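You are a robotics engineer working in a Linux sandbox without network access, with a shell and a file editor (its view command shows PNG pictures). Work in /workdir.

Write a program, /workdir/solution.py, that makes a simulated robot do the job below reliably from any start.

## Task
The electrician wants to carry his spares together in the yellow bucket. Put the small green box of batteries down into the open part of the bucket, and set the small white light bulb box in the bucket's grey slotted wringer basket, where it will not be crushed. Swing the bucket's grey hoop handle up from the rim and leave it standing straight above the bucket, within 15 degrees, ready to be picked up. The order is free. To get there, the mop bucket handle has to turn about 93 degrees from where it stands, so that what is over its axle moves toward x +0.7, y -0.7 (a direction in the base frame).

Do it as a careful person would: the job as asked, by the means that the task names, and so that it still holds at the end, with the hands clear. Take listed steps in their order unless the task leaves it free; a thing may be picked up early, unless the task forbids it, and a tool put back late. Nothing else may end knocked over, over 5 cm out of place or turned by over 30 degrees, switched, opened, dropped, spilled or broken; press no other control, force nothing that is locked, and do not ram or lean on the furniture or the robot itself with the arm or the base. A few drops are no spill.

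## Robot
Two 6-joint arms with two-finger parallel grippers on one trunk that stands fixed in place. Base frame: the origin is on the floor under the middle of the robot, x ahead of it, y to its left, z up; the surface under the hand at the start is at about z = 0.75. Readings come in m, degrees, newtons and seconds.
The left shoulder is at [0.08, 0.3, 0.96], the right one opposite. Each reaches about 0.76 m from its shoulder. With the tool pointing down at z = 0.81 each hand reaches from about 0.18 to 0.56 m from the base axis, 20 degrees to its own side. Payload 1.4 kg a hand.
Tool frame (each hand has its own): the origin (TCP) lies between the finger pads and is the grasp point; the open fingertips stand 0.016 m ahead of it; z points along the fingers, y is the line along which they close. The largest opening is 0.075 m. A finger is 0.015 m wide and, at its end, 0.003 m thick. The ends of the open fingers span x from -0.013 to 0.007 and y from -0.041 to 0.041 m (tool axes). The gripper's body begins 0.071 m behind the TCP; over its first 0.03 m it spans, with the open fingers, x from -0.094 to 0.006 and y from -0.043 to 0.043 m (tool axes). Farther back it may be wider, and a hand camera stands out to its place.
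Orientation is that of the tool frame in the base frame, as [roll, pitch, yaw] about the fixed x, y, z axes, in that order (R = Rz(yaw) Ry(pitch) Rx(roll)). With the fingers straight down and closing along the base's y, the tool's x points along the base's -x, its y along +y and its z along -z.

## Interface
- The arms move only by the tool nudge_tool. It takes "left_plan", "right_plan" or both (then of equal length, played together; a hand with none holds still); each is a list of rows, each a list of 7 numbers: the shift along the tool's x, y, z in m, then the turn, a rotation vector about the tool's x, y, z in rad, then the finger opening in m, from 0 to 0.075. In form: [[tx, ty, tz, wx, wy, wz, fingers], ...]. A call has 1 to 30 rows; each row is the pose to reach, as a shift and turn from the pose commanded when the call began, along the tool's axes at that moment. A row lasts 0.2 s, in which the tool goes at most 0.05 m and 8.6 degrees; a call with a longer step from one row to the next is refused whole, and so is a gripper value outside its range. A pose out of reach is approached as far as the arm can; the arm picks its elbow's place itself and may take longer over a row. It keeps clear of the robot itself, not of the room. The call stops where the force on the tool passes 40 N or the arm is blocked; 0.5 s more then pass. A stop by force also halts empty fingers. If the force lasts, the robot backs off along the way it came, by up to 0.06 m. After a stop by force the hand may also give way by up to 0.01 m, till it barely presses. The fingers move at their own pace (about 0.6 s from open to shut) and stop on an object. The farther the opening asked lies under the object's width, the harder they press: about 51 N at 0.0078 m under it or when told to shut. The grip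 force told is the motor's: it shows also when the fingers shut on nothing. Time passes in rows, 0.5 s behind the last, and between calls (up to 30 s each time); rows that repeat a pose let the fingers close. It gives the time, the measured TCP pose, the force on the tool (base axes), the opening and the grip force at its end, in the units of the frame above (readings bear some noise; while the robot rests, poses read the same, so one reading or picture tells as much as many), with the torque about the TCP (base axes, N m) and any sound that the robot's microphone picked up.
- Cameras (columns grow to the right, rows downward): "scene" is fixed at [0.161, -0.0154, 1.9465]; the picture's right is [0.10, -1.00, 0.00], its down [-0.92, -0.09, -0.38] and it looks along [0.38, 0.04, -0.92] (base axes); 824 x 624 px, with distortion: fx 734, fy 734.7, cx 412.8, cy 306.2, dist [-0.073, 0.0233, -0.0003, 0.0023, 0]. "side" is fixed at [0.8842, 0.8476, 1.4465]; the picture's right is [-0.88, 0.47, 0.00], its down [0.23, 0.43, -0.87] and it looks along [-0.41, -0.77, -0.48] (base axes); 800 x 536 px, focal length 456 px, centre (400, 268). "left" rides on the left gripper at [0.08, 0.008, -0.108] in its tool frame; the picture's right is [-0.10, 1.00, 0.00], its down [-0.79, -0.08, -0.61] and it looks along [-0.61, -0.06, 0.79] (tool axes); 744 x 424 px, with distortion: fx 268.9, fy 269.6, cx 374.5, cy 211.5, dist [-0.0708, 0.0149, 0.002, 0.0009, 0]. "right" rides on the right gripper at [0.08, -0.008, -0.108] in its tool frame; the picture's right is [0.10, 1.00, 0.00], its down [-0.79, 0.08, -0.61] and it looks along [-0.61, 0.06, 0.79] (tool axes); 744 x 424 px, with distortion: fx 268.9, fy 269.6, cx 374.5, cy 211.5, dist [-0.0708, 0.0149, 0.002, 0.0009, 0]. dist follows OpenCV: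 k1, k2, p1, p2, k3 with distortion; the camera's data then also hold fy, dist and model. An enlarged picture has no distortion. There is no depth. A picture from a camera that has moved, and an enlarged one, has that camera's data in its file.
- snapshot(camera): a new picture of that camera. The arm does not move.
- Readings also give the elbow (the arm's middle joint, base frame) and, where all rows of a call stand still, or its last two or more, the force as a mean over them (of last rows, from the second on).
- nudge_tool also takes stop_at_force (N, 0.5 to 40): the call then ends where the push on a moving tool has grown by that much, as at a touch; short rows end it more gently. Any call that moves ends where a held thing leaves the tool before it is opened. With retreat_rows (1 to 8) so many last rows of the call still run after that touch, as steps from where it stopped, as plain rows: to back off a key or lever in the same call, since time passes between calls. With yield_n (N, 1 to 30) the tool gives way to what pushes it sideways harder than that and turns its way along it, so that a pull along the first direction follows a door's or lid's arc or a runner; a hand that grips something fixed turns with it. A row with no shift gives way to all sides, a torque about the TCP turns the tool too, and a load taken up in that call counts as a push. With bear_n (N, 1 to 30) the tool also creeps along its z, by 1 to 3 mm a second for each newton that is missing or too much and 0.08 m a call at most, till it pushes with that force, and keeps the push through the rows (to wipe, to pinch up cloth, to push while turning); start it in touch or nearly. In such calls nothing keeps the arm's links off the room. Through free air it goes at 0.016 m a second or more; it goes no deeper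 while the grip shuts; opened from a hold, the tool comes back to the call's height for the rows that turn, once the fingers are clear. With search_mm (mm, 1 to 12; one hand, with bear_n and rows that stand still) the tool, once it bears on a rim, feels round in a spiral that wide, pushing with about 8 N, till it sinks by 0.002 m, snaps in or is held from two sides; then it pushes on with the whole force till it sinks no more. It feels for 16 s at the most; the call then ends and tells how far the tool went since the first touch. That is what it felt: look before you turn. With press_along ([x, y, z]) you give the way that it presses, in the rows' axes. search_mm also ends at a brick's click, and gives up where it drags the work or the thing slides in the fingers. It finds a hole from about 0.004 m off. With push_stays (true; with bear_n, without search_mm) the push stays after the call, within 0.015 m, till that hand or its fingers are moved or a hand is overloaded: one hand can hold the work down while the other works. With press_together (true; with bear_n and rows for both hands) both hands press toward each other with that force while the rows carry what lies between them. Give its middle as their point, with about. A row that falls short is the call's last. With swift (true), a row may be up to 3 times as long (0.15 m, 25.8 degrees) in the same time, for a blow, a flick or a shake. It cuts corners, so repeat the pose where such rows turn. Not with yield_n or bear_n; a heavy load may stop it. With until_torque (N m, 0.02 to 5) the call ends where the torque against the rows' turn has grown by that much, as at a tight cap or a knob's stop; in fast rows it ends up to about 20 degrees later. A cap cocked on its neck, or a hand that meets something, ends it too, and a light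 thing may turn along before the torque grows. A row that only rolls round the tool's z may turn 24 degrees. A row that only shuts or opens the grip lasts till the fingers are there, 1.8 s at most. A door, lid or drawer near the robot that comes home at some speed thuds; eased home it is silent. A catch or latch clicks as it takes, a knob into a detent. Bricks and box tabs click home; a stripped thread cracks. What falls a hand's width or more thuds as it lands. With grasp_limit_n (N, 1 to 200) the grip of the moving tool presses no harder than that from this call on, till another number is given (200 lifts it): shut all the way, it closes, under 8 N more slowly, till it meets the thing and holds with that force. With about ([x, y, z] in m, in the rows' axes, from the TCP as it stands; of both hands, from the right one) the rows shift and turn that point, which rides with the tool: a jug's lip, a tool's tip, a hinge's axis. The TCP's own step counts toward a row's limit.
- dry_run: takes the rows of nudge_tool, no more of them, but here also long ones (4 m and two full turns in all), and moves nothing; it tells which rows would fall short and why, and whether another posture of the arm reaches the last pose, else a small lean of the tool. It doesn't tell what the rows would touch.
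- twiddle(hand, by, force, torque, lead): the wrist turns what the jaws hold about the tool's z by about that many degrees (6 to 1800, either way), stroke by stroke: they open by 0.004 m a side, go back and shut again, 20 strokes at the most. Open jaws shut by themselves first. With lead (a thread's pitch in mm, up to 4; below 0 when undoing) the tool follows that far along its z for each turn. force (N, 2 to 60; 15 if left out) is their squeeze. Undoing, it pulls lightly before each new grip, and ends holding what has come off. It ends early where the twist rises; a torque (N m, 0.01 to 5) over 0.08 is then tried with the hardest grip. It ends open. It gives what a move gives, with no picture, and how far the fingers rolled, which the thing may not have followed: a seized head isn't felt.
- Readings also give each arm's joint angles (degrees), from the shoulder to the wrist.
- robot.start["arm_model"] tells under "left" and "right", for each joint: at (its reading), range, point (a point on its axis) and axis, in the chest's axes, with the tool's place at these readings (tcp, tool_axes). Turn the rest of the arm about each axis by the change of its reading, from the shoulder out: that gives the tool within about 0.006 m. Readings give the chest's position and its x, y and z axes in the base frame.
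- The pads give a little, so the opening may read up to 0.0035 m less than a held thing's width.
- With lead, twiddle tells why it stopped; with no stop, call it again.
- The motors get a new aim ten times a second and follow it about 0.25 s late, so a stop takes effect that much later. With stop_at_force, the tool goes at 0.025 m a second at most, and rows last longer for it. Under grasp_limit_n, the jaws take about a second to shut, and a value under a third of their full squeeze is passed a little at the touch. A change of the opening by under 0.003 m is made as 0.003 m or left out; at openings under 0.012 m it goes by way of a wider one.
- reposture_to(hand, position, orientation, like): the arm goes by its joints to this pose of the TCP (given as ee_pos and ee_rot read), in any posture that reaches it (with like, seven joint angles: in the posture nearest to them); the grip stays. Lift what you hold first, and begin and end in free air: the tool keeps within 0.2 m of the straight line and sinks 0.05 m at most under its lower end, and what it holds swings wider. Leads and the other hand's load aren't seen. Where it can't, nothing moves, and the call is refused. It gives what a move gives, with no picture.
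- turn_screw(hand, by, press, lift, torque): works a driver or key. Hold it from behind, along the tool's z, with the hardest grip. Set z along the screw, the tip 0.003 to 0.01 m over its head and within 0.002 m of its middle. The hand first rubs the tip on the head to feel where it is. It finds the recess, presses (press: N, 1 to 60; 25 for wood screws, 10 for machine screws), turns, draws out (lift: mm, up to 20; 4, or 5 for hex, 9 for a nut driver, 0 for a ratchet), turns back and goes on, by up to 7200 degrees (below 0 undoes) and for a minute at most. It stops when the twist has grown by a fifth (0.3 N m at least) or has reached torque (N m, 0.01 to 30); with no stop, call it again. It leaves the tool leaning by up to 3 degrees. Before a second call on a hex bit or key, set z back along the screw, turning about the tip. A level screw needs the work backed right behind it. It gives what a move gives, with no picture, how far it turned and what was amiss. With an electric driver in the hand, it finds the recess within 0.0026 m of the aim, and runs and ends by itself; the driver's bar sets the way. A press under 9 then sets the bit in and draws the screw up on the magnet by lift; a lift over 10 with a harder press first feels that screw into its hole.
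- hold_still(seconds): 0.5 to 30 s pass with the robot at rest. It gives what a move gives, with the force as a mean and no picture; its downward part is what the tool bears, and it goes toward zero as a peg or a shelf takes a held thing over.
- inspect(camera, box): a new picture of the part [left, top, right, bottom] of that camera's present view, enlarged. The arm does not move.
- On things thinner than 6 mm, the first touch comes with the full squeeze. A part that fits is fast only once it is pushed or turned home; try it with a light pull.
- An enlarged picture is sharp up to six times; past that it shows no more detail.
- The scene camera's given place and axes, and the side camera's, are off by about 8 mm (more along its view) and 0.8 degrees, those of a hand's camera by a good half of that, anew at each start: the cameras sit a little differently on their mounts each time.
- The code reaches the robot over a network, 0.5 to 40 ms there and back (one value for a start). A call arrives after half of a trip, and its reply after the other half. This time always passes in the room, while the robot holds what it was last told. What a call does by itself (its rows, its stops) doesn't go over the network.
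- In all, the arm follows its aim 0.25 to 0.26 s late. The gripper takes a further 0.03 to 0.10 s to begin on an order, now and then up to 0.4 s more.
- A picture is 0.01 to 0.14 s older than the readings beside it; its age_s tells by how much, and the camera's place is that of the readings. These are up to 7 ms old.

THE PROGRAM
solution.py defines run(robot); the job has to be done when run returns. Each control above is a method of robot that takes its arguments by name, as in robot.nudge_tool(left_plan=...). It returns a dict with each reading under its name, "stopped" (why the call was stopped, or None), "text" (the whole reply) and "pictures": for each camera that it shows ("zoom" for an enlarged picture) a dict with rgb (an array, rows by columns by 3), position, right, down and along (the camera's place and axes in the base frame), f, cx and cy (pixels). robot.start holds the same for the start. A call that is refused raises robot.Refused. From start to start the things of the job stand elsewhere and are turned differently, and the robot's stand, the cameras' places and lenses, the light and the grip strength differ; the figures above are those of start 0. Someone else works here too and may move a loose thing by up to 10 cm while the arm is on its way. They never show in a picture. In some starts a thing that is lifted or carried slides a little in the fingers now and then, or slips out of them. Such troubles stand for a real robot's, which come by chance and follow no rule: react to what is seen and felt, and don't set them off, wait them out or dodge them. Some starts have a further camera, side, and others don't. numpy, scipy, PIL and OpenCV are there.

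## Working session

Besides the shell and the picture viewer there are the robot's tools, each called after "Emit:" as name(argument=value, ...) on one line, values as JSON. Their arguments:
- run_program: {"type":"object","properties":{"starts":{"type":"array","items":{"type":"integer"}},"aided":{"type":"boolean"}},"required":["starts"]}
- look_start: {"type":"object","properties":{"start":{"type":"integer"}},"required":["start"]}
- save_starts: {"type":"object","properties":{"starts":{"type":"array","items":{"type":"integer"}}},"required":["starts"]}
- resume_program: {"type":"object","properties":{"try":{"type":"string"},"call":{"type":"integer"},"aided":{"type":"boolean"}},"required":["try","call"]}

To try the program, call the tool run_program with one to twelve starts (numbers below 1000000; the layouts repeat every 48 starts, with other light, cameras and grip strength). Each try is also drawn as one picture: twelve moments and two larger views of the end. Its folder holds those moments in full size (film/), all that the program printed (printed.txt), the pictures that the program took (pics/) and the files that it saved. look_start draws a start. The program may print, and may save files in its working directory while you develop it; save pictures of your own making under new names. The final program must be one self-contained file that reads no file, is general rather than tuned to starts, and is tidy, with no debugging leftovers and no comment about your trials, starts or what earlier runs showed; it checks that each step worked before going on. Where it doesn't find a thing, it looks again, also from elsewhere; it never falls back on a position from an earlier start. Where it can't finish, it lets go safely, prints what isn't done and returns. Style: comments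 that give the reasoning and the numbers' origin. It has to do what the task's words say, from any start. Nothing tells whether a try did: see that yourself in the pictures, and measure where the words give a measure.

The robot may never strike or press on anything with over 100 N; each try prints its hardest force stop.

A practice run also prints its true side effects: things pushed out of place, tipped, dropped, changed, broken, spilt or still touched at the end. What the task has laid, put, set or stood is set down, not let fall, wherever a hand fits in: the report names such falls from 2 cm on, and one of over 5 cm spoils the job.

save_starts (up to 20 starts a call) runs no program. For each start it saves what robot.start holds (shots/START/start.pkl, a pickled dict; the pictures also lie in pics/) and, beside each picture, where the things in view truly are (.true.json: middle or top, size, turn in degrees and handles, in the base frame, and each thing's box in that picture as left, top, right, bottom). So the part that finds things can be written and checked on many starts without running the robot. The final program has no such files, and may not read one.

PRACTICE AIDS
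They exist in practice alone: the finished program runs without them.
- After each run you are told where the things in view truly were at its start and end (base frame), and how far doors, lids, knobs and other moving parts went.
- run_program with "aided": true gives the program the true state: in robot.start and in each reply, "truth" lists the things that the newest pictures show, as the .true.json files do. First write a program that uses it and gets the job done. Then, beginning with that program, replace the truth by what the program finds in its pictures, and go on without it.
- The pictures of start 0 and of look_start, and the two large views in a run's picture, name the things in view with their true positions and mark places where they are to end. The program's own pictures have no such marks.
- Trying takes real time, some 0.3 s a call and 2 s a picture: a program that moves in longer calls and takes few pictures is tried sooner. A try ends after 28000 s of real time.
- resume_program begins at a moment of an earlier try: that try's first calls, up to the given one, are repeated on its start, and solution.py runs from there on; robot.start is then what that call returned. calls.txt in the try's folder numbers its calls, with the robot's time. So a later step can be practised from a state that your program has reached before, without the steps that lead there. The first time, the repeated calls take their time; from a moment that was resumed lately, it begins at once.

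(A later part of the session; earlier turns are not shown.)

```bash
cd /workdir; cut -c1-220 runs/012_start22/printed.txt | head -200
```

```text
   0.0 #0   calibrate 
   0.0 #0    find_bucket 
   4.2 #1     follow l err [-0.2  0.8 -1. ] 0.3deg sag [-1. -1.  3.] q [-25. -10.  90.  50.  90.   0.] F [2.9, 1.1, 3.6] w 0.0751
   7.5 #2     follow r err [ 0.5 -2.5  0.2] 0.8deg sag [3. 0. 1.] q [-25. -10.  90.  50.  90.   0.] F [-1.9, 2.5, -3.2] w 0.0751
   7.5 #3     measure_bucket True 0.84 [ 0.5456 -0.0508 45.3152] true ([0.542, -0.059], 45.0, 0, 93.0) L [0. 0. 0. 0. 0. 0.] R [0. 0. 0. 0. 0. 0.]
  12.2 #4    follow l err [-2.3  1.2  0. ] 0.4deg sag [ 2. -3. -1.] q [36. 10. 61. 64. 90. -0.] F [-4.3, 4.3, -6.7] w 0.0751
  12.2 #5    measure_bucket True 0.82 [ 0.5413 -0.0523 45.4956] true ([0.542, -0.059], 45.0, 0, 93.0) L [-0.1  0.2  0.2  2.2  1.7 -2.3] R [0. 0. 0. 0. 0. 0.]
  15.3 #6    follow l err [ 1.5 -0.7 -0.4] 0.2deg sag [ 1.  0. -1.] q [16. 24. 43. 77. 62. 28.] F [2.8, -0.4, 5.0] w 0.0751
  15.3 #7    measure_bucket True 0.93 [ 0.5398 -0.0517 45.5869] true ([0.542, -0.059], 45.0, 0, 93.0) L [-0.1  0.1  0.1  2.5  1.8 -2.1] R [-0. -0. -0. -0. -0. -0.]
  17.7 #8    follow l err [-0.2 -1.4 -1.3] 0.6deg sag [-1.  1.  5.] q [ 51.  20.  47.  74. 113.  26.] F [5.0, -5.9, 7.5] w 0.0751
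  17.7 #9    measure_bucket True 0.83 [ 0.5411 -0.0513 45.5461] true ([0.542, -0.059], 45.0, 0, 93.0) L [-0.1  0.3  0.2  2.5  1.6 -2.4] R [-0. -0. -0. -0. -0. -0.]
  21.6 #10   follow l err [1.4 2.6 2.3] 0.7deg sag [-3. -1.  2.] q [-25.  -9.  89.  50.  91.   0.] F [5.5, 0.6, 4.9] w 0.0751
  24.1 #11   follow r err [-2.4  6.3  0.3] 1.4deg sag [ 0. -4. -2.] q [29. 10. 53. 78. 91. -0.] F [-1.4, -2.7, -3.9] w 0.0751
  24.1 #12   measure_bucket True 0.81 [ 0.5463 -0.0485 46.3778] true ([0.542, -0.059], 45.0, 0, 93.0) L [-0.5  0.6 -0.   2.3  1.8 -2.2] R [ 0.8 -1.2 -0.5 -0.8  0.4 -0.7]
  26.7 #13   follow r err [-0.6 -5.5 -2.1] 0.6deg sag [ 3.  0. -3.] q [ 4. 10. 62. 73. 60. 25.] F [-4.1, 0.8, -3.0] w 0.0751
  26.7 #14   measure_bucket True 0.86 [ 0.5461 -0.0498 46.2191] true ([0.542, -0.059], 45.0, 0, 93.0) L [-0.4  0.6 -0.1  2.3  1.8 -2.3] R [ 1.4 -1.  -0.2 -1.4  1.2 -1. ]
  29.4 #15   follow r err [-1.3  0.   1.9] 0.5deg sag [-1. -1.  2.] q [-25. -10.  90.  50.  90.   0.] F [3.8, -1.0, 5.6] w 0.0751
  29.4 #15  stow_bulb 
  29.4 #15   find_bucket 
  29.4 #16    measure_bucket True 0.86 [ 0.546  -0.0508 45.5887] true ([0.542, -0.059], 45.0, 0, 93.0) L [-0.4  0.6 -0.1  2.3  1.8 -2.3] R [ 1.4 -1.  -0.2 -1.4  1.2 -1. ]
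  29.4 #16   pick 
  29.4 #16    open 0.075
  29.4 #18    enlarged [ 0.2826 -0.179   0.8   ]: [(0.77, [0.282, -0.179, 0.8])]
  29.4 #19    enlarged [0.7198 0.3494 0.775 ]: [(0.48, [0.73, 0.359, 0.775])]
  29.4 #20    enlarged [ 1.064  -0.0036  0.8   ]: [(0.44, [1.063, -0.007, 0.8])]
  29.4 #21    enlarged [0.7205 0.3566 0.775 ]: [(0.47, [0.719, 0.349, 0.775])]
  29.4 #22    enlarged [ 0.2841 -0.1543  0.775 ]: [(0.78, [0.282, -0.179, 0.8])]
  48.4 #23       !! right hand out of reach, approached as far as the arm can: row 16 (row 16: the arm would meet the robot's body; short by 0.006 m and 0.0 degrees)
  48.4 #23    follow r err [  0.2  -1.1 119.7] 4.4deg sag [0. 0. 0.] q [ 26. -64. 134.  61.  87.  -2.] F [-0.5, 3.3, 3.0] w 0.0751
  48.4 #24    see_box None true ([0.278, -0.186, 0.8], 45.0, 0)
  52.6 #25    follow r err [-1.8  3.2 -4.6] 0.3deg sag [ 5. -7.  6.] q [-25. -11.  92.  49.  90.   0.] F [-1.7, 1.8, -1.2] w 0.0751
  52.6 #27    enlarged [ 0.2829 -0.1793  0.8   ]: [(0.78, [0.283, -0.18, 0.8])]
  52.6 #28    enlarged [0.7224 0.3538 0.775 ]: [(0.47, [0.73, 0.36, 0.775])]
  52.6 #29    enlarged [ 1.063  -0.0034  0.8   ]: [(0.46, [1.059, -0.007, 0.8])]
  52.6 #30    enlarged [0.8684 0.5029 0.775 ]: [(0.41, [0.865, 0.503, 0.775])]
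  52.6 #31    enlarged [0.7205 0.3556 0.775 ]: [(0.47, [0.721, 0.35, 0.775])]
  70.3 #32       !! right hand out of reach, approached as far as the arm can: row 18 (row 18: the arm would meet the robot's body; short by 0.039 m and 1.0 degrees)
  70.3 #32    follow r err [ -1.2   3.2 118.3] 4.5deg sag [0. 0. 0.] q [ 31. -64. 134.  60.  91.   2.] F [-0.7, 1.5, 2.6] w 0.0751
  70.3 #33    see_box None true ([0.278, -0.186, 0.8], 45.0, 0)
  72.7 #34    follow l err [-1.3 -3.1 -1.2] 0.7deg sag [ 0. -0.  0.] q [ 0. -0. 71. 65. 90.  0.] F [-3.1, 0.1, -4.5] w 0.0751
  81.2 #36    follow r err [ 0.9  9.7 -4.8] 1.1deg sag [-3. -8. -7.] q [ -1.  49.  53.  19.  54. -20.] F [-3.1, 1.1, 0.1] w 0.0751
  81.2 #37    see_box [1.1108 0.0383 0.7991] yaw 53.8 up [-0.01 -0.    1.  ] true ([0.278, -0.186, 0.8], 45.0, 0)
  81.2 #37    handle bulb box
Trouble with setting the bulb box in the basket: the bulb box is out of reach.
  81.2 #37  stow_bulb 
  81.2 #37   find_bucket 
  84.7 #38    follow l err [-2.5  2.5  2.6] 0.8deg sag [-1.  1.  1.] q [-25. -10.  90.  50.  90.  -1.] F [3.8, 2.6, 6.1] w 0.0751
  88.8 #39    follow r err [-2.6 -4.6  1.2] 1.2deg sag [-7.  1. -3.] q [-26. -11.  91.  49.  90.  -0.] F [-0.7, 1.8, -2.0] w 0.0751
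  88.8 #40    measure_bucket True 0.86 [ 0.5463 -0.0514 45.5536] true ([0.542, -0.059], 45.0, 0, 93.0) L [-0.4  0.6 -0.1  2.3  1.8 -2.3] R [ 1.4 -1.  -0.2 -1.4  1.2 -1. ]
  88.8 #40   pick 
  88.8 #40    open 0.075
  88.8 #42    enlarged [ 0.2836 -0.1801  0.8   ]: [(0.78, [0.283, -0.18, 0.8])]
  88.8 #43    enlarged [0.7281 0.3563 0.775 ]: [(0.48, [0.73, 0.358, 0.775])]
  88.8 #44    enlarged [0.7295 0.3579 0.775 ]: [(0.49, [0.719, 0.348, 0.775])]
  88.8 #45    enlarged [ 0.5989 -0.5607  0.8   ]: [(0.38, [0.594, -0.558, 0.8])]
  88.8 #46    enlarged [ 1.0635 -0.0043  0.8   ]: [(0.43, [1.061, -0.011, 0.8])]
 108.9 #47       !! right hand out of reach, approached as far as the arm can: row 16 (row 16: the arm would meet the robot's body; short by 0.016 m and 1.0 degrees)
 108.9 #47    follow r err [  1.6  -0.6 119.3] 4.6deg sag [0. 0. 0.] q [ 28. -64. 134.  60.  90.  -0.] F [-1.5, 0.7, 3.3] w 0.0751
 108.9 #48    see_box None true ([0.278, -0.186, 0.8], 45.0, 0)
 113.3 #49    follow r err [-1.7  2.4  1.1] 0.1deg sag [ 4. -6. -0.] q [-25. -10.  90.  50.  90.   0.] F [-2.0, 2.0, -3.7] w 0.0751
 113.3 #51    enlarged [ 0.2831 -0.1796  0.8   ]: [(0.76, [0.283, -0.18, 0.8])]
 113.3 #52    enlarged [0.7281 0.3563 0.775 ]: [(0.45, [0.721, 0.35, 0.775])]
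 113.3 #53    enlarged [ 0.2961 -0.1675  0.775 ]: [(0.78, [0.283, -0.18, 0.8])]
 113.3 #54    enlarged [0.7284 0.3567 0.775 ]: [(0.47, [0.721, 0.349, 0.775])]
 113.3 #55    enlarged [ 1.0644 -0.0043  0.8   ]: [(0.46, [1.061, -0.007, 0.8])]
 131.2 #56       !! right hand out of reach, approached as far as the arm can: row 16 (row 16: the arm would meet the robot's body; short by 0.009 m and 0.0 degrees)
 131.2 #56    follow r err [ -1.4  -0.  120.1] 4.8deg sag [0. 0. 0.] q [ 28. -64. 134.  61.  90.  -1.] F [-0.7, 1.4, 3.0] w 0.0751
 131.2 #57    see_box None true ([0.278, -0.186, 0.8], 45.0, 0)
 133.7 #58    follow l err [-0.  -1.3  0.4] 0.9deg sag [ 2. -3. -3.] q [-0.  0. 69. 66. 89.  1.] F [1.3, 0.9, 2.4] w 0.0751
 138.3 #60    follow l err [-2.7 -1.3 -0.6] 0.6deg sag [2. 1. 2.] q [36. -1. 71. 64. 91.  0.] F [-0.8, 1.0, -3.5] w 0.0751
 143.5 #62    follow l err [ 2.1  3.9 -1.4] 0.5deg sag [-3. -0.  3.] q [-25.  -9.  89.  50.  90.  -1.] F [1.2, -0.9, 0.5] w 0.0751
 146.6 #63    follow r err [ 4.1  4.7 -4.7] 0.7deg sag [ 0. -7.  5.] q [ 1.  0. 71. 64. 91.  1.] F [-3.2, 1.0, -4.7] w 0.0751
 151.2 #65    follow r err [-2.  -1.8  9.4] 1.7deg sag [-3. -4.  1.] q [34. -0. 68. 66. 88. -1.] F [-3.3, -2.9, -7.2] w 0.0751
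 157.4 #67    follow r err [-1.6 -3.3 -8.7] 1.3deg sag [-3. -6. -5.] q [-5. 40. 72.  4. 91.  1.] F [-4.6, -0.6, 1.7] w 0.0751
 157.4 #68    see_box [ 1.0569 -0.4421  0.7972] yaw 76.1 up [0. 0. 1.] true ([0.278, -0.186, 0.8], 45.0, 0)
 157.4 #68    handle bulb box
Trouble with setting the bulb box in the basket: the bulb box is out of reach.
 157.4 #68  stow_bulb 
 157.4 #68   find_bucket 
 162.7 #69    follow r err [-3.1  6.2  0.5] 0.8deg sag [-5. -5. -0.] q [-24. -11.  91.  50.  90.  -0.] F [4.1, -0.5, 2.7] w 0.0751
 162.7 #70    measure_bucket True 0.86 [ 0.5464 -0.0517 45.5854] true ([0.542, -0.059], 45.0, 0, 93.0) L [-0.4  0.6 -0.1  2.3  1.8 -2.3] R [ 1.3 -1.  -0.2 -1.4  1.2 -1. ]
 162.7 #70   pick 
 162.7 #70    open 0.075
 162.7 #72    enlarged [ 0.2835 -0.18    0.8   ]: [(0.55, [0.273, -0.171, 0.8])]
 162.7 #73    enlarged [ 0.2722 -0.1685  0.8   ]: [(0.77, [0.283, -0.181, 0.8])]
 162.7 #74    enlarged [0.7277 0.3551 0.775 ]: [(0.46, [0.723, 0.35, 0.775])]
 162.7 #75    enlarged [0.7251 0.3526 0.775 ]: [(0.48, [0.731, 0.358, 0.775])]
 162.7 #76    enlarged [ 1.0648 -0.0049  0.8   ]: [(0.44, [1.06, -0.01, 0.8])]
 183.1 #77       !! right hand out of reach, approached as far as the arm can: row 16 (row 16: the arm would meet the robot's body; short by 0.039 m and 1.0 degrees)
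 183.1 #77    follow r err [ -1.    2.9 118.3] 4.2deg sag [0. 0. 0.] q [ 30. -64. 134.  60.  91.   2.] F [-1.1, 0.8, 2.0] w 0.0751
 183.1 #78    see_box None true ([0.278, -0.186, 0.8], 45.0, 0)
 187.3 #79    follow r err [ 1.4  0.2 -6.2] 0.6deg sag [ 2. -3.  7.] q [-25. -10.  91.  49.  90.  -0.] F [-2.3, 1.9, -4.3] w 0.0751
 187.3 #81    enlarged [ 0.2837 -0.1803  0.8   ]: [(0.76, [0.283, -0.181, 0.8])]
 187.3 #82    enlarged [ 0.2727 -0.1688  0.8   ]: [(0.77, [0.283, -0.181, 0.8])]
 187.3 #83    enlarged [0.7276 0.3551 0.775 ]: [(0.46, [0.73, 0.359, 0.775])]
 187.3 #84    enlarged [ 1.0653 -0.0052  0.8   ]: [(0.45, [1.062, -0.008, 0.8])]
 187.3 #85    enlarged [0.7256 0.3531 0.775 ]: [(0.48, [0.731, 0.357, 0.775])]
 204.6 #86       !! right hand out of reach, approached as far as the arm can: row 17 (row 17: the arm would meet the robot's body; short by 0.007 m and 0.0 degrees)
 204.6 #86    follow r err [  1.5  -3.1 120.8] 5.1deg sag [0. 0. 0.] q [ 25. -64. 134.  60.  88.  -1.] F [-0.7, -1.1, 3.3] w 0.0751
 204.6 #87    see_box None true ([0.278, -0.186, 0.8], 45.0, 0)
 206.7 #88    follow l err [ 0.9 -0.7  1.6] 0.7deg sag [-2. -0. -2.] q [ 0.  1. 69. 66. 90.  1.] F [-4.4, 0.7, -6.0] w 0.0751
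 211.1 #90    follow l err [-3.5  2.7  1. ] 0.6deg sag [ 1. -0.  1.] q [35. -1. 71. 64. 90. -0.] F [3.9, -3.9, 6.1] w 0.0751
 216.2 #92    follow l err [-2.1  4.1 -2.2] 0.6deg sag [ 2. -1.  3.] q [-26. -10.  90.  50.  90.  -0.] F [3.2, 0.5, 4.1] w 0.0751
 219.2 #93    follow r err [ 1.7  2.8 -5.9] 0.4deg sag [ 3. -5.  6.] q [ 0. -0. 71. 64. 90.  0.] F [-4.6, 0.9, -5.8] w 0.0751
 223.7 #95    follow r err [-2.6  2.5  0. ] 1.0deg sag [ 2. -3.  4.] q [35. -0. 70. 65. 90. -0.] F [-1.1, -1.8, -3.0] w 0.0751
 229.8 #97    follow r err [  4.2 -10.7   2.6] 1.5deg sag [-3. -4. -5.] q [-5. 40. 70.  4. 90.  1.] F [5.5, -0.9, 3.1] w 0.0751
 229.8 #98    see_box [ 1.0563 -0.4558  0.8037] yaw 58.4 up [0. 0. 1.] true ([0.278, -0.186, 0.8], 45.0, 0)
 229.8 #98    handle bulb box
Trouble with setting the bulb box in the basket: the bulb box is out of reach.
 229.8 #98  stow_bulb 
 229.8 #98   find_bucket 
 235.2 #99    follow r err [-0.7  2.3 -1.6] 0.6deg sag [-7.  1.  1.] q [-25. -11.  91.  49.  90.  -0.] F [3.4, -1.5, 3.3] w 0.0751
 235.2 #100   measure_bucket True 0.85 [ 0.5465 -0.0519 45.5972] true ([0.542, -0.059], 45.0, 0, 93.0) L [-0.4  0.7 -0.1  2.3  1.8 -2.3] R [ 1.3 -1.  -0.2 -1.4  1.2 -1. ]
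 235.2 #100  pick 
 235.2 #100   open 0.075
 235.2 #102   enlarged [ 0.2838 -0.1814  0.8   ]: [(0.78, [0.283, -0.182, 0.8])]
 235.2 #103   enlarged [ 0.2762 -0.1733  0.8   ]: [(0.78, [0.283, -0.181, 0.8])]
 235.2 #104   enlarged [0.7131 0.3062 0.8   ]: [(0.46, [0.719, 0.312, 0.8])]
 235.2 #105   enlarged [0.7256 0.3598 0.775 ]: [(0.47, [0.73, 0.358, 0.775])]
 235.2 #106   enlarged [0.7306 0.3569 0.775 ]: [(0.49, [0.73, 0.357, 0.775])]
 255.4 #107      !! right hand out of reach, approached as far as the arm can: row 16 (row 16: the arm would meet the robot's body; short by 0.01 m and 0.0 degrees)
 255.4 #107   follow r err [ -2.7  -0.4 117.4] 4.5deg sag [0. 0. 0.] q [ 30. -65. 135.  61.  92.   2.] F [-0.5, 2.2, 2.9] w 0.0751
 255.4 #108   see_box None true ([0.278, -0.186, 0.8], 45.0, 0)
 260.2 #109   follow r err [ 1.9  3.7 -0.8] 0.9deg sag [ 2. -6.  2.] q [-24. -10.  89.  51.  90.  -0.] F [-2.3, 3.1, -4.8] w 0.0751
 260.2 #111   enlarged [ 0.2836 -0.1801  0.8   ]: [(0.76, [0.283, -0.181, 0.8])]
 260.2 #112   enlarged [ 0.2762 -0.1733  0.8   ]: [(0.8, [0.283, -0.181, 0.8])]
 260.2 #113   enlarged [0.7284 0.3548 0.775 ]: [(0.48, [0.721, 0.347, 0.775])]
 260.2 #114   enlarged [0.7281 0.3546 0.775 ]: [(0.49, [0.73, 0.358, 0.775])]
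 260.2 #115   enlarged [ 0.2883 -0.161   0.775 ]: [(0.8, [0.283, -0.181, 0.8])]
 277.2 #116      !! right hand out of reach, approached as far as the arm can: row 16 (row 16: the arm would meet the robot's body; short by 0.014 m and 1.0 degrees)
 277.2 #116   follow r err [  0.9  -3.4 121.5] 5.4deg sag [0. 0. 0.] q [ 26. -65. 134.  60.  89.  -1.] F [-1.6, 2.2, -1.8] w 0.0751
 277.2 #117   see_box None true ([0.278, -0.186, 0.8], 45.0, 0)
 279.7 #118   follow l err [ 0.6 -3.   0.4] 0.4deg sag [ 2. -2. -1.] q [ 0.  0. 69. 65. 90.  1.] F [-2.5, -0.1, -5.3] w 0.0751
 284.2 #120   follow l err [-2.6 -0.8  2.3] 1.2deg sag [ 1. -2.  0.] q [35. -1. 70. 65. 89. -1.] F [5.6, -3.4, 6.9] w 0.0751
 289.1 #122   follow l err [-1.8  6.  -0.3] 1.1deg sag [ 2. -3.  1.] q [-26.  -9.  89.  51.  90.  -0.] F [2.9, 0.8, 2.5] w 0.0751
 292.0 #123   follow r err [-1.3  0.7  0.1] 1.1deg sag [ 6. -3.  0.] q [ 1. -0. 70. 65. 91.  1.] F [-2.3, 0.8, -1.9] w 0.0751
 296.5 #125   follow r err [4.1 2.3 1.3] 1.8deg sag [-2.  1. -2.] q [34.  1. 68. 65. 88. -1.] F [-0.1, -1.3, -0.3] w 0.0751
 302.6 #127   follow r err [0.3 3.1 3.9] 0.9deg sag [ -4.  -5. -11.] q [-4. 40. 70.  5. 91.  1.] F [0.7, -0.4, 1.7] w 0.0751
 302.6 #128   see_box [ 1.1294 -0.4555  0.7621] yaw 76.7 up [-0.    1.   -0.01] true ([0.278, -0.186, 0.8], 45.0, 0)
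 302.6 #128   handle bulb box
Trouble with setting the bulb box in the basket: the bulb box is out of reach.
Not done: setting the bulb box in the basket.
 302.6 #128 stow_battery 
 302.6 #128  find_bucket 
 307.8 #129   follow r err [-3.2  3.5 -5.4] 0.4deg sag [-3. -2. -1.] q [-25. -12.  93.  49.  90.   0.] F [3.6, -2.1, 4.5] w 0.0751
 307.8 #130   measure_bucket True 0.86 [ 0.5466 -0.0521 45.5891] true ([0.542, -0.059], 45.0, 0, 93.0) L [-0.4  0.7 -0.1  2.3  1.8 -2.3] R [ 1.3 -1.  -0.2 -1.4  1.2 -1. ]
 307.8 #130  line_up_battery 
 307.8 #130   open 0.075
 307.8 #132   enlarged [0.7279 0.3402 0.78  ]: [(0.77, [0.727, 0.339, 0.78])]
 307.8 #133   enlarged [0.7361 0.3478 0.77  ]: [(0.77, [0.727, 0.339, 0.78])]
 307.8 #134   enlarged [0.7268 0.3386 0.77  ]: [(0.77, [0.727, 0.339, 0.78])]
 307.8 #135   enlarged [0.747  0.3142 0.78  ]: [(0.77, [0.727, 0.339, 0.78])]
 307.8 #136   enlarged [0.7268 0.3128 0.78  ]: [(0.77, [0.727, 0.339, 0.78])]
 316.2 #137   follow l err [  0.2 -11.3  -0.5] 0.8deg sag [-1. -1. -9.] q [-2. 38. 84. 12. 90.  1.] F [1.6, -0.8, 2.2] w 0.0751
 316.2 #138   see_box [0.714  0.3408 0.7742] yaw 128.9 up [ 0.01 -0.01  1.  ] true ([0.721, 0.327, 0.78], -52.0, 0)
 316.2 #138  find_bucket 
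 321.5 #139   follow l err [-3.1  3.9  1.3] 0.6deg sag [-1. -2. -3.] q [-26. -10.  90.  51.  90.  -1.] F [4.6, 1.4, 5.6] w 0.0751
 321.5 #140   measure_bucket True 0.87 [ 0.5468 -0.0524 45.5738] true ([0.542, -0.059], 45.0, 0, 93.0) L [-0.4  0.7 -0.1  2.3  1.8 -2.3] R [ 1.3 -1.  -0.2 -1.4  1.2 -1. ]
 321.5 #140  swing [ 0.5468 -0.0524 45.5738] -> [  0.5091  -0.0437 108.5722]
 324.6 #141   open 0.055
 328.1 #142   follow l err [-0.2 -6.8 -3.4] 0.8deg sag [ 3. -1. -6.] q [17. 34. 58. 29. 79. -7.] F [-8.9, 3.3, -3.6] w 0.0551
 328.1 #143   measure_bucket True 0.87 [ 0.5431 -0.0525 45.4444] true ([0.542, -0.059], 45.0, 0, 93.0) L [-0.4  0.5 -0.2  2.3  1.8 -2.1] R [ 1.4 -1.  -0.2 -1.4  1.2 -1. ]
 329.5 #144   follow l err [ 1.8  0.7 -1.5] 0.2deg sag [4. 2. 3.] q [16. 37. 56. 29. 79. -7.] F [-10.7, 3.0, -5.0] w 0.0551
 331.0 #145   follow l err [-2.2  1.  -1.5] 1.5deg sag [ 3. -3. -3.] q [17. 42. 57. 24. 79. -6.] F [-7.7, 2.5, -2.4] w 0.0551
 332.1 #146   grip (200, 0.007, 0.022) True w 0.0139
 332.1 #146   drag [0.1784 0.0253 1.0142] yaw 105.0 up [-0.86  0.   -0.52]
 341.2 #148    follow l err [  5.7 -20.2   1.6] 6.5deg sag [-5. 19. -4.] q [ 43.  14.  91.  49. 144.  67.] F [-2.2, 3.5, 0.3] w 0.0128
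 341.2 #149    measure_bucket True 0.82 [  0.5109  -0.0681 107.7107] true ([0.509, -0.075], 107.0, 0, 93.0) L [-0.5  0.5 -0.2  2.3  1.8 -2.1] R [ 1.4 -1.  -0.2 -1.4  1.2 -1. ]
 343.8 #150    follow l err [  5.8 -24.9   1.1] 7.4deg sag [-8. 30. -2.] q [ 42.  10.  96.  46. 143.  65.] F [-2.0, -2.0, -0.5] w 0.0126
 343.8 #151    measure_bucket True 0.81 [  0.5088  -0.0496 108.4862] true ([0.508, -0.057], 108.0, 0, 93.0) L [-0.5  0.5 -0.2  2.3  1.8 -2.1] R [ 1.4 -1.  -0.2 -1.4  1.2 -1. ]
 345.8 #152   relax l err [ 0.3 -2.4  0.5] 0.6deg sag [-0.  2. -1.] q [ 42.  10.  96.  46. 142.  65.] F [-1.5, 1.4, 0.1] w 0.0124
 346.7 #153   open 0.055
 348.2 #154   follow l err [-3.2  0.6 -3.8] 1.0deg sag [2. 0. 0.] q [ 45.  11.  84.  62. 144.  70.] F [-3.0, 3.9, -3.5] w 0.0551
 348.2 #154   find_bucket 
 351.3 #155    follow l err [-2.6  1.8  2.3] 0.7deg sag [1. 1. 1.] q [-25. -10.  90.  51.  91.  -0.] F [4.3, 1.4, 5.8] w 0.0551
 351.3 #156    measure_bucket True 0.81 [  0.5099  -0.0504 108.4774] true ([0.508, -0.057], 108.0, 0, 93.0) L [-0.5  0.5 -0.2  2.3  1.8 -2.1] R [ 1.4 -1.  -0.2 -1.4  1.2 -1. ]
 351.3 #156  pick 
 354.6 #157   open 0.075
 354.6 #159   enlarged [0.7254 0.3402 0.78  ]: [(0.74, [0.725, 0.339, 0.78])]
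 354.6 #160   enlarged [0.7247 0.3385 0.77  ]: [(0.73, [0.725, 0.339, 0.78])]
 354.6 #161   enlarged [0.7057 0.3231 0.78  ]: [(0.74, [0.725, 0.339, 0.78])]
 354.6 #162   enlarged [0.7243 0.3114 0.78  ]: [(0.73, [0.725, 0.339, 0.78])]
 354.6 #163   enlarged [0.7245 0.3249 0.79  ]: [(0.74, [0.725, 0.339, 0.78])]
 361.7 #164   follow l err [ 2.  -3.4 -1.2] 0.7deg sag [-2.  1. -9.] q [-3. 38. 84. 12. 89.  0.] F [3.1, -0.6, 2.3] w 0.0751
 361.7 #165   see_box [0.7218 0.344  0.775 ] yaw 127.3 up [-0.01  0.01  1.  ] true ([0.721, 0.327, 0.78], -52.0, 0)
 361.7 #165   handle battery box
 365.7 #166    follow l err [-1.8  7.1 -1.4] 0.9deg sag [-0. -0. -4.] q [-20.  63.  55.  23.  40. -44.] F [-13.5, -6.7, 1.6] w 0.0751
 365.7 #167    see_box [0.7152 0.3421 0.7747] yaw 132.4 up [-0.   -0.01  1.  ] true ([0.721, 0.327, 0.78], -52.0, 0)
 368.2 #168    follow l err [1.8 0.1 1.3] 0.5deg sag [-2. -0. -5.] q [-20.  68.  45.  34.  37. -52.] F [-0.6, -0.5, 0.2] w 0.0751
 370.1 #169    follow l err [-3.6 -3.6 -1. ] 0.6deg sag [ 1. -1. -6.] q [-15.  80.  34.  28.  40. -43.] F [-11.6, -2.9, 2.0] w 0.0751
 371.1 #170    follow l err [-1.1  1.4 -8.3] 0.4deg sag [1. 3. 2.] q [-15.  83.  28.  31.  40. -44.] F [13.9, 2.1, -2.9] w 0.0751
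 371.8 #171    follow l err [-0.3 -1.8 -3.9] 0.5deg sag [ 5. -0. 15.] q [-15.  82.  29.  30.  40. -44.] F [4.3, 0.7, -1.7] w 0.0751
 374.9 #172    grip (20, np.float64(0.032), np.float64(0.045)) True w 0.0400
 376.6 #173    follow l err [ -8.1   0.6 -25.2] 2.7deg sag [10.  3. 35.] q [-16.  77.  28.  39.  40. -45.] F [-8.3, -3.0, -3.7] w 0.0400
 376.6 #173   handle True load [0.0064 0.     0.0272] yaw 0.0 up [-0.86  0.   -0.51]
 376.6 #173  lower 
 384.4 #175   follow l err [-2.2 -0.6 14.9] 1.5deg sag [-3. -1. 15.] q [25. 27. 39. 72. 86. 43.] F [6.8, -2.1, 3.6] w 0.0400
 384.4 #176   in_hand step [-0.0043 -0.0004  0.0008  0.0008  0.0369  0.0151] like 0.59 true ([0.488, 0.045, 1.13], -8.0, 40)
 384.4 #176   measure_bucket True 0.81 [  0.5088  -0.0498 108.4776] true ([0.508, -0.057], 108.0, 0, 93.0) L [-0.5  0.5 -0.2  2.2  1.7 -2. ] R [ 1.4 -1.  -0.2 -1.4  1.2 -1. ]
 384.4 #176   descent clearance 0.0089 end [0.039  0.0414 0.8306] yaw 124.8 up [ 0.29 -0.1  -0.95]
```

```bash
cd /workdir/dev; cat src/e_body.py tail.py
```

```text
# ---------------------------------------------------------------- the arm's build
# Joints q are the six that move, from the shoulder out; side is +1 for the left arm and -1 for
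# the right. Lengths and ranges are those of robot.start["arm_model"].

UPPER_ARM, FOREARM, WRIST, HAND = 0.264, (-0.06, 0, 0.245), 0.0739, (0.044, 0, 0.1665)
# The ranges less a few degrees. The elbow is straight at 14 degrees, where the arm cannot be steered.
LOW, HIGH = np.array([-80, -85, 22, -86, 5, -115]), np.array([80, 115, 172, 86, 175, 115])


def shoulder(side):
    return np.array([0.06, 0.3 * side, 0.96])


def links(q, side):
    """The frames of the forearm's end, the wrist and the tool, for joints q or an array of them."""
    q = np.moveaxis(q, -1, 0)
    forearm = (pose(shoulder(side)) @ turn("z", -side * q[0]) @ shift(x=0.02) @ turn("y", q[1])
               @ shift(z=UPPER_ARM) @ turn("y", q[2]) @ pose(FOREARM))
    wrist = forearm @ turn("y", q[3]) @ shift(z=WRIST)
    return forearm, wrist, wrist @ turn("x", side * (90 - q[4])) @ turn("z", -side * q[5]) @ pose(HAND)


def forward(q, side):
    return links(q, side)[2]


def joints_for(tool, side):
    """The joints that give a tool pose; if it is too far, those of the straight arm."""
    wrist = apply(tool, np.negative(HAND)) - shoulder(side)
    swing = heading(wrist)
    m = (turn("z", -swing) @ tool)[:3, :3]
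    pitch = np.arctan2(m[0, 2], m[2, 2]) % (2 * np.pi)
    out, up = np.hypot(*wrist[:2]) - 0.02 - WRIST * np.sin(pitch), wrist[2] - WRIST * np.cos(pitch)
    lower = np.linalg.norm(FOREARM)
    bend = np.arccos(np.clip((out ** 2 + up ** 2 - UPPER_ARM ** 2 - lower ** 2) / (2 * UPPER_ARM * lower), -1, 1))
    q2 = np.arctan2(out, up) - np.arctan2(lower * np.sin(bend), UPPER_ARM + lower * np.cos(bend))
    q3 = bend - np.arctan2(FOREARM[0], FOREARM[2])
    return np.degrees([-side * np.radians(swing), q2, q3, pitch - q2 - q3,
                       np.pi / 2 + side * np.arcsin(m[1, 2].clip(-1, 1)), -side * np.arctan2(m[1, 0], m[1, 1])])


def leeway(q):
    """Degrees from the nearest end of a joint's range; below zero if out of reach."""
    return np.minimum(q - LOW, HIGH - q).min(-1)


def within_range(q):
    """Joints in their ranges. If the elbow has to bend more, its neighbours keep the hand's way and lean."""
    short = max(0, LOW[2] - q[2])
    return np.clip(q + short * np.array([0, -0.49, 1, -0.51, 0, 0]), LOW, HIGH)


def block(low, high, spacing):
    """Points on the surface of a box."""
    axes = [np.linspace(a, b, int(np.ceil((b - a) / spacing)) + 1) for a, b in zip(low, high)]
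    points = np.array(list(product(*axes)))
    return points[((points == points.min(0)) | (points == points.max(0))).any(1)]


def tube(radius, low, high):
    """Points on a tube along z."""
    t = np.radians(np.arange(0, 360, 36))
    heights = np.linspace(low, high, int((high - low) / 0.02) + 1)
    return np.vstack([np.stack([radius * np.cos(t), radius * np.sin(t), z + 0 * t], 1) for z in heights])


# The task gives the fingertips and the gripper's plate; the rest is measured from pictures of the arm.
FINGER = np.array([(x, thick, z) for z, back, thick in ((0.016, -0.013, 0.003), (-0.018, -0.044, 0.009),
                                                        (-0.057, -0.094, 0.024)) for x in (back, 0.007)])
PALM = np.vstack([block((-0.094, -0.044, -0.09), (0.006, 0.044, -0.071), 0.03),
                  block((-0.094, -0.015, -0.115), (-0.07, 0.015, -0.1), 0.05),
                  tube(0.029, -0.197, -0.09) + [-0.044, 0, 0]])
CAMERA = np.vstack([apply(shift(0.0885, 0.008, -0.119) @ turn("y", -37.7), block([-0.011] * 3, [0.011] * 3, 0.03)),
                    block((0, 0, -0.128), (0.075, 0.009, -0.12), 0.015)])
MOTORS = np.vstack([apply(turn("y", 90), tube(0.029, -0.088, -0.03)),
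                    block((-0.088, -0.016, -0.045), (-0.03, 0.016, -0.044), 0.05),
                    apply(shift(z=-WRIST) @ turn("x", 90), tube(0.034, -0.045, 0.045))])
SLEEVE = block((-0.01, -0.03, -0.18), (0.028, 0.03, -0.03), 0.03)


def hand_points(side, opening):
    """Points on the hand in the tool frame; with no opening given, without the fingers."""
    fingers = [] if opening is None else [(FINGER + [0, opening / 2, 0]) * [1, sign, 1] for sign in (-1, 1)]
    return np.vstack([PALM, CAMERA * [1, side, 1], *fingers])


def body(q, side, hand):
    """Where the forearm, the wrist and the points hand of the tool frame are at joints q."""
    return np.concatenate([apply(frame, points) for frame, points in zip(links(q, side), (SLEEVE, MOTORS, hand))], -2)


def told_mount(side):
    """A hand camera's pose in its tool frame, as the task gives it."""
    along = unit(np.array([-0.6092, -0.06 * side, 0.7908]))
    down = unit(np.cross(along, [-0.098 * side, 0.995, 0]))
    return pose((0.08, 0.008 * side, -0.108), np.stack([np.cross(down, along), down, along], 1))


class Fingers:
    """The outline of the open fingers as their own camera sees it: a target to calibrate that camera."""
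    # Chains of corners, measured from many hand pictures: (x, distance outside the pad, z) in the
    # tool frame. The first chains belong to the finger away from the camera's side, the others to the near one.
    FAR = ([(.0058, .003, .016), (.0062, .0075, -.0121), (.0066, .0246, -.054), (.0067, .0246, -.0618)],
           [(.004, 0, .016), (-.0076, 0, .015), (-.0454, 0, -.0397)],
           [(.0006, -.0017, -.0711), (-.0009, -.0326, -.0703)])
    NEAR = ([(.0051, .0031, .016), (.006, .0073, -.0114), (.0053, .0237, -.0491), (.0039, .0249, -.0651)],
            [(-.0078, 0, .0158), (-.0411, 0, -.0378)],
            [(.0069, -.032, -.064), (.0069, -.013, -.0641)])

    def __init__(self, side):
        chains = [(np.array(corners) + [0, OPEN / 2, 0]) * [1, sign * side, 1]
                  for sign, group in ((-1, self.FAR), (1, self.NEAR)) for corners in group]
        start, along = np.vstack([c[:-1] for c in chains]), np.vstack([np.diff(c, axis=0) for c in chains])
        self.along = along.repeat(8, 0)
        self.points = start.repeat(8, 0) + self.along * np.tile(np.linspace(0.12, 0.88, 8), len(start))[:, None]

    def outline(self, picture, view):
        here, ahead = (picture.project(apply(view, self.points + d * self.along)) for d in (0, 0.01))
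        return self.points, unit(ahead - here)[:, ::-1] * [1, -1], np.zeros(len(here), bool)


def calibrated_mount(picture, side):
    """The camera's true pose in its tool frame, from a picture of the open fingers."""
    told = told_mount(side)
    spread = np.diag([0.003, 0.003, 0.006, 0.005, 0.005, 0.005]) ** 2  # a good half of the fixed cameras' error
    share, step, _ = fit(Fingers(side), picture, lambda x: inverse(told @ nudged(x)), np.zeros(6), spread, tries=3)
    return told @ nudged(step) if share > 0.5 else told


def hide_hand(picture, mount, opening):
    """Marks the part of a hand's picture that its own fingers and palm cover."""
    finger = np.array([(.009, -.002, .019), (.009, .006, .019), (.009, .028, -.05), (.009, .028, -.075),
                       (-.012, -.002, .019), (-.09, -.002, -.06), (.009, -.002, -.075)]) + [0, opening / 2, 0]
    palm = [(.009, -.06, -.06), (.009, .06, -.06), (.02, .06, -.11), (.02, -.06, -.11)]
    for part in (finger, finger * [1, -1, 1], palm):
        picture.hide(apply(inverse(mount), part))


# ================================================================ practice only: logging
import faulthandler, sys, time, pickle, functools
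faulthandler.dump_traceback_later(LIMIT, exit=True, file=sys.__stderr__)
np.set_printoptions(suppress=True, linewidth=250, precision=4)
_L = dict(t=0.0, n=0, depth=0, truth={}, log=[], job=None, share=0, t0=time.time())
def _p(*a): print('%6.1f #%-3d' % (_L['t'], _L['n']) + ' ' * _L['depth'], *a, flush=True)
def _truth(r):
    for x in r.get('truth') or []:
        if not ('top' in x and x['name'] == 'mop bucket'): _L['truth'][x['name']] = x
class _Proxy:
    def __init__(s, robot): s.r, s.start, s.Refused = robot, robot.start, robot.Refused; _truth(robot.start)
    def __getattr__(s, name):
        def call(**k):
            r = getattr(s.r, name)(**k); _L['n'] += 1; _L['t'] = r.get('t', _L['t']); _L['truth'] = _L['truth'] if name == 'nudge_tool' else {}; _truth(r); _L['last'] = r
            j = _L['job']
            _L['log'].append(dict(n=_L['n'], name=name, args=k, reply={a: b for a, b in r.items() if a != 'pictures'}, pics={a: {c: d for c, d in b.items() if c != 'rgb'} for a, b in (r.get('pictures') or {}).items()},
                             mean=j and j.scene.mean.copy(), cov=j and j.scene.cov.copy(), hoop=j and j.scene.hoop, arms=j and {a.name: dict(read=a.read, aim=a.aim, lead=a.lead, width=a.width, mount=a.mount, load=a.load, box=a.box and a.box.name) for a in j.arms}))
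            extra = [l for l in r.get('text', '').split('\n') if l and not l.startswith(('t:', 'left_', 'right_', 'chest', 'truth', 'left joints', 'right joints'))] if name == 'nudge_tool' else []
            if extra: _p('   !!', ' | '.join(extra)[:300])
            return r
        return call
def _at(at): return None if at is None else '%s yaw %.1f up %s' % (at[:3, 3], heading(at[:3, 0]), at[2, :3].round(2))
def _tb(box):
    t = _L['truth'].get(box.name); return t and (t['centre'], t['yaw'], t['tilt'])
def _wrap(cls, name, before=None, after=None):
    f = getattr(cls, name)
    @functools.wraps(f)
    def g(*a, **k):
        if before: _p(name, before(*a, **k)); _L['depth'] += 1
        try: r = f(*a, **k)
        finally:
            if before: _L['depth'] -= 1
        if after: _p(name, after(r, *a, **k))
        return r
    setattr(cls, name, g)
def _err(arm, T):
    r = _L['last']; return '%s err %s %.1fdeg sag %s q %s F %s w %.4f' % (arm.name[0], ((arm.tool - T)[:3, 3] * 1e3).round(1), apart(arm.tool, T)[1], ((forward(arm.aim, arm.side) - forward(arm.read, arm.side))[:3, 3] * 1e3).round(), arm.joints.round(), r.get(arm.name + '_wrist_force'), arm.width)
_fit = fit
def fit(*a, **k):
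    r = _fit(*a, **k); _L['share'] = r[0]; return r
_descent, _hoop_angle = descent, hoop_angle
def descent(*a):
    r = _descent(*a); _p('descent clearance %.4f' % r[1], 'end', _at(inverse(a[1]) @ forward(r[0][-1], a[0]))); return r
def hoop_angle(*a):
    r = _hoop_angle(*a); _p('HOOP seen', r, 'true', (_L['truth'].get('mop bucket handle') or {}).get('now')); return r
for _n in 'calibrate find_bucket pick put_back line_up_battery lower stow_bulb stow_battery swing_back raise_hoop'.split(): _wrap(Job, _n, lambda *a, **k: '')
_wrap(Job, 'swing', lambda s, goal, good: '%s -> %s' % (s.scene['bucket'], goal))
_wrap(Job, 'drag', lambda s, pinch, goal: _at(pinch))
_wrap(Job, 'handle', lambda s, b, a, at: b.name, lambda r, s, b, a, at: '%s load %s' % (r, _at(a.load) if r else ''))
_wrap(Job, 'see_box', None, lambda r, s, b, a, at: '%s true %s' % (_at(r), _tb(b)))
_wrap(Job, 'enlarged', None, lambda r, s, b, p, at: '%s: %s' % (at[:3, 3], [(round(float(l), 2), x[:3, 3].round(3).tolist()) for l, x in r[:1]]))
_wrap(Box, 'in_hand', None, lambda r, s, p, m, b: 'step %s like %.2f true %s' % (step_of(r @ inverse(b)), s.likeness(p, (inverse(m) @ r)[None], 2.0)[0], _tb(s)))
def _tk():
    t = _L['truth'].get('mop bucket'); return t and (t['centre'][:2], wrap(t['yaw'] + 180), t['tilt'], (_L['truth'].get('mop bucket handle') or {}).get('now'))
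_wrap(Scene, 'measure_bucket', None, lambda r, s, p: '%s %.2f %s true %s L %s R %s' % (r, _L['share'], s['bucket'], _tk(), s['left'].round(1), s['right'].round(1)))
_wrap(Arm, 'follow', None, lambda r, s, path, *a, **k: _err(s, forward(path[-1], s.side)))
_wrap(Arm, 'relax', None, lambda r, s, *a: _err(s, forward(s.aim + s.scene[s.name], s.side)))
_wrap(Arm, 'grip', None, lambda r, s, *a: '%s %s w %.4f' % (a, r, s.width))
_wrap(Arm, 'open', None, lambda r, s, w: '%.3f' % w)
_init, _run = Job.__init__, run
def _i(s, robot): _init(s, robot); _L['job'] = s
Job.__init__ = _i
def run(robot):
    try: _run(_Proxy(robot))
    finally:
        pickle.dump(_L['log'], open('log.pkl', 'wb')); print('real time %.0f s, cpu %.0f s' % (time.time() - _L['t0'], time.process_time())); faulthandler.cancel_dump_traceback_later()
```

```bash
cd /workdir/dev; cat src/g_scene.py
```

```text
# ---------------------------------------------------------------- what the robot knows

class Trouble(Exception):
    """A step has not come out as it should."""


class Scene:
    """One Gaussian belief about each arm's joint offsets, the scene camera's error and the bucket's place.

    The hands lie degrees from where they are read because each joint's zero is off. Every picture of
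    the bucket tells of these offsets too, so after a few views a hand finds it within 2 mm or so.
    """
    PARTS = {"left": slice(0, 6), "right": slice(6, 12), "scene": slice(12, 18), "bucket": slice(18, 21)}
    # What the offsets do not explain of a camera's pose: 1.5 mm and 0.3 degrees, anew in each picture.
    VIEW_NOISE = np.diag([0.0015] * 3 + [0.005] * 3) ** 2

    def __init__(self):
        joints = [0.6, 0.6, 0.6, 2, 2, 2]  # degrees: some mm at the shoulder, and the task's 2 to 6 at the hand
        camera = [0.004, 0.004, 0.009, 0.007, 0.007, 0.007]  # the task's 8 mm and 0.8 degrees, shared among the axes
        self.mean, self.cov = np.zeros(21), np.diag(joints + joints + camera + [1, 1, 180]) ** 2
        self.hoop = HOOP_AT_REST

    def __getitem__(self, part):
        return self.mean[self.PARTS[part]].copy()

    @property
    def bucket(self):
        return standing(self["bucket"])

    def loosen(self, part, spread):
        self.cov[self.PARTS[part], self.PARTS[part]] += np.diag(spread) ** 2

    def expect_bucket(self, place, spread):
        k = self.PARTS["bucket"]
        self.mean[k], self.cov[k], self.cov[:, k] = place, 0, 0
        self.loosen("bucket", spread)

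    def with_bucket_at(self, place):
        other = Scene()
        other.mean[self.PARTS["bucket"]] = place
        return other

    def fixed_picture(self, data):
        told = told_pose(data)
        return Picture(data, lambda x: told @ nudged(x[self.PARTS["scene"]]), fixed=True)

    def camera(self, picture):
        return picture.camera(self.mean)

    def measure_bucket(self, picture):
        """Learns from a picture of the bucket, and tells whether it shows the bucket about as believed."""
        def view_of(x):
            return inverse(picture.camera(x) @ nudged(x[-6:])) @ standing(x[self.PARTS["bucket"]])

        share, mean, cov = fit(bucket_shape(self.hoop), picture, view_of,
                               np.r_[self.mean, np.zeros(6)], block_diag(self.cov, self.VIEW_NOISE))
        if share < (0.55 if picture.fixed else 0.45):  # a true fit has 0.6 to 0.9 of its outline on edges
            return False
        self.mean, self.cov = mean[:-6], cov[:-6, :-6]
        return True

    def hide_bucket(self, picture):
        faces, _ = bucket_shape(self.hoop).draw(picture, inverse(self.camera(picture)) @ self.bucket)
        picture.hidden[faces >= 0] = 1
        return picture


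# ---------------------------------------------------------------- an arm

PARKED = np.array([-25.0, -10, 90, 50, 90, 0])  # high, and turned out of the scene camera's view of the table


def dense(path, side, pace):
    """A path of joints cut into steps of at most pace m, and of 170 degrees to the m."""
    out = [path[0]]
    for a, b in zip(path, path[1:]):
        tools = forward(np.linspace(a, b, 9), side)
        strides = np.array([apart(c, d) for c, d in zip(tools, tools[1:])]) / [pace, 170 * pace]
        out += list(np.linspace(a, b, int(8 * strides.max()) + 2)[1:])
    return np.array(out)


class Arm:
    """Moves one arm by its true joints, making up for its offsets, its friction and its sag."""
    FRICTION = np.array([0.25, 0.6, 0.5, 0.5, 0.3, 0.3])  # degrees by which a moving joint trails its aim

    def __init__(self, robot, name, scene):
        self.robot, self.name, self.scene, self.side = robot, name, scene, 1 if name == "left" else -1
        self.mount = calibrated_mount(Picture(robot.start["pictures"][name]), self.side)
        self.opening = OPEN
        self.widths = None  # the range of openings in which the fingers hold what they have gripped
        self.box, self.load = None, None  # the box in the hand, and its pose in the tool frame
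        self.way_in = []  # joints by which the hand came into a narrow place, and by which it has to leave
        self.take(robot.start)
        self.aim, self.lead = self.read, np.zeros(6)

    def take(self, reply):
        rotation = Rotation.from_euler("xyz", reply[f"{self.name}_ee_rot"], degrees=True).as_matrix()
        self.read = joints_for(pose(reply[f"{self.name}_ee_pos"], rotation), self.side)
        self.width = reply[f"{self.name}_grip_width"]

    @property
    def joints(self):
        return self.read + self.scene[self.name]

    @property
    def tool(self):
        return forward(self.joints, self.side)

    @property
    def hand(self):
        """Points on the hand and on the box in it, in the tool frame."""
        return np.vstack([hand_points(self.side, self.width)] + ([self.box.surface(self.load)] if self.box else []))

    def look(self):
        """A picture from the hand. It also shows how a held box lies in the fingers now."""
        data = self.robot.snapshot(camera=self.name)["pictures"][self.name]
        read, part = self.read, Scene.PARTS[self.name]
        picture = Picture(data, lambda x: forward(read + x[part], self.side) @ self.mount)
        hide_hand(picture, self.mount, self.width)
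        if self.box:
            self.load = self.box.in_hand(picture, self.mount, self.load)
            picture.hide(self.box.surface(inverse(self.mount) @ self.load, 0.002))
        return picture

    def send(self, aims, **options):
        """Plays rows of joint aims; raises Trouble if the arm is stopped or loses what it holds."""
        aims = dense([self.aim, *aims], self.side, 0.047)[1:]  # a row may be 0.05 m and 8.6 degrees
        for first in range(0, len(aims), 30):
            part, back = aims[first:first + 30], inverse(forward(self.aim, self.side))
            rows = [[*map(float, step_of(back @ tool)), float(self.opening)] for tool in forward(part, self.side)]
            reply = self.robot.nudge_tool(**{f"{self.name}_plan": rows}, **options)
            self.take(reply)
            self.aim = part[-1]
            if reply["stopped"] or "out of reach" in reply["text"]:
                self.aim, self.lead = self.read, np.zeros(6)  # the robot has given up the aim that was sent
            if self.widths and not self.widths[0] < self.width < self.widths[1]:
                self.widths, self.box = None, None
                raise Trouble(f"the {self.name} hand lost its hold")
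            if reply["stopped"]:
                raise Trouble(f"the {self.name} arm was stopped: {reply['stopped']}")

    def follow(self, path, pace=0.035, bound=False):
        """Moves along a path of joints at pace m a row.

        The aims lead each joint by its friction, and make up for the sag that shows now. A hand
        that is bound to the bucket leaves the sag out, lest it strain ever harder against its hold.
        """
        sag = 0 if bound else self.aim - self.read - self.lead
        path, aims = dense([self.joints, *path], self.side, pace), []
        for before, q in zip(path, path[1:]):
            self.lead = np.clip(self.lead + 8 * (q - before), -self.FRICTION, self.FRICTION)
            aims.append(within_range(q - self.scene[self.name] + sag + self.lead))
        self.send(aims)

    def line(self, *targets, pace=0.02, bound=False):
        """Moves the tool straight to each of the poses in turn."""
        path, start = [], self.tool
        for target in targets:
            far, angle = apart(start, target)
            count = int(max(far, angle / 170) / (0.95 * pace)) + 1
            step = step_of(inverse(start) @ target)
            path += [joints_for(start @ nudged(step * (k + 1) / count), self.side) for k in range(count)]
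            start = target
        self.follow(path, pace, bound)

    def reach(self, target, within=0.003, pace=0.02):
        """Moves straight to a pose and trims what is left; tells by how much it is off in the end."""
        for _ in range(3):
            self.line(target, pace=pace)
            off = apart(self.tool, target)[0]
            if off < within or off > 0.015:  # so far off, the hand has met something
                break
        return off

    def withdraw(self):
        """Leaves a narrow place by the way it came, in short moves so that it keeps to that way."""
        while self.way_in:
            self.follow([self.way_in.pop()], pace=0.015)

    def travel(self, tool):
        """Goes to a pose of the tool: directly if that is near and clear, else above all that stands on the table."""
        self.withdraw()
        ends = [self.joints, joints_for(tool, self.side)]
        direct = apart(self.tool, tool)[0] < 0.2 and clear(np.linspace(*ends, 12), self.side, self.hand, self.scene, 0.012)
        over = [above(q, self.side) for q in ends if not direct and forward(q, self.side)[2, 3] < OVER_ALL - 0.04]
        self.follow(over + ends[1:], 0.03 if self.box else 0.04)

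    def park(self):
        if np.abs(self.joints - PARKED).max() > 8:
            self.travel(forward(PARKED, self.side))

    def relax(self, share=1.0):
        """Aims at where the arm is, or a share of the way there: it stops pushing, and sinks until it is borne."""
        self.lead = np.zeros(6)
        self.send(np.linspace(self.aim, self.aim + share * (within_range(self.read) - self.aim), 4)[1:])

    def grip(self, force, narrowest, widest):
        """Shuts the fingers, and tells whether they hold a thing of the right width."""
        self.opening = 0.0
        self.send([self.aim], grasp_limit_n=force)
        self.widths = (narrowest, widest) if narrowest < self.width < widest else None
        return self.widths is not None

    def open(self, opening):
        self.widths, self.box = None, None
        if opening != self.opening:
            self.opening = min(opening, OPEN)
            self.send([self.aim])
```

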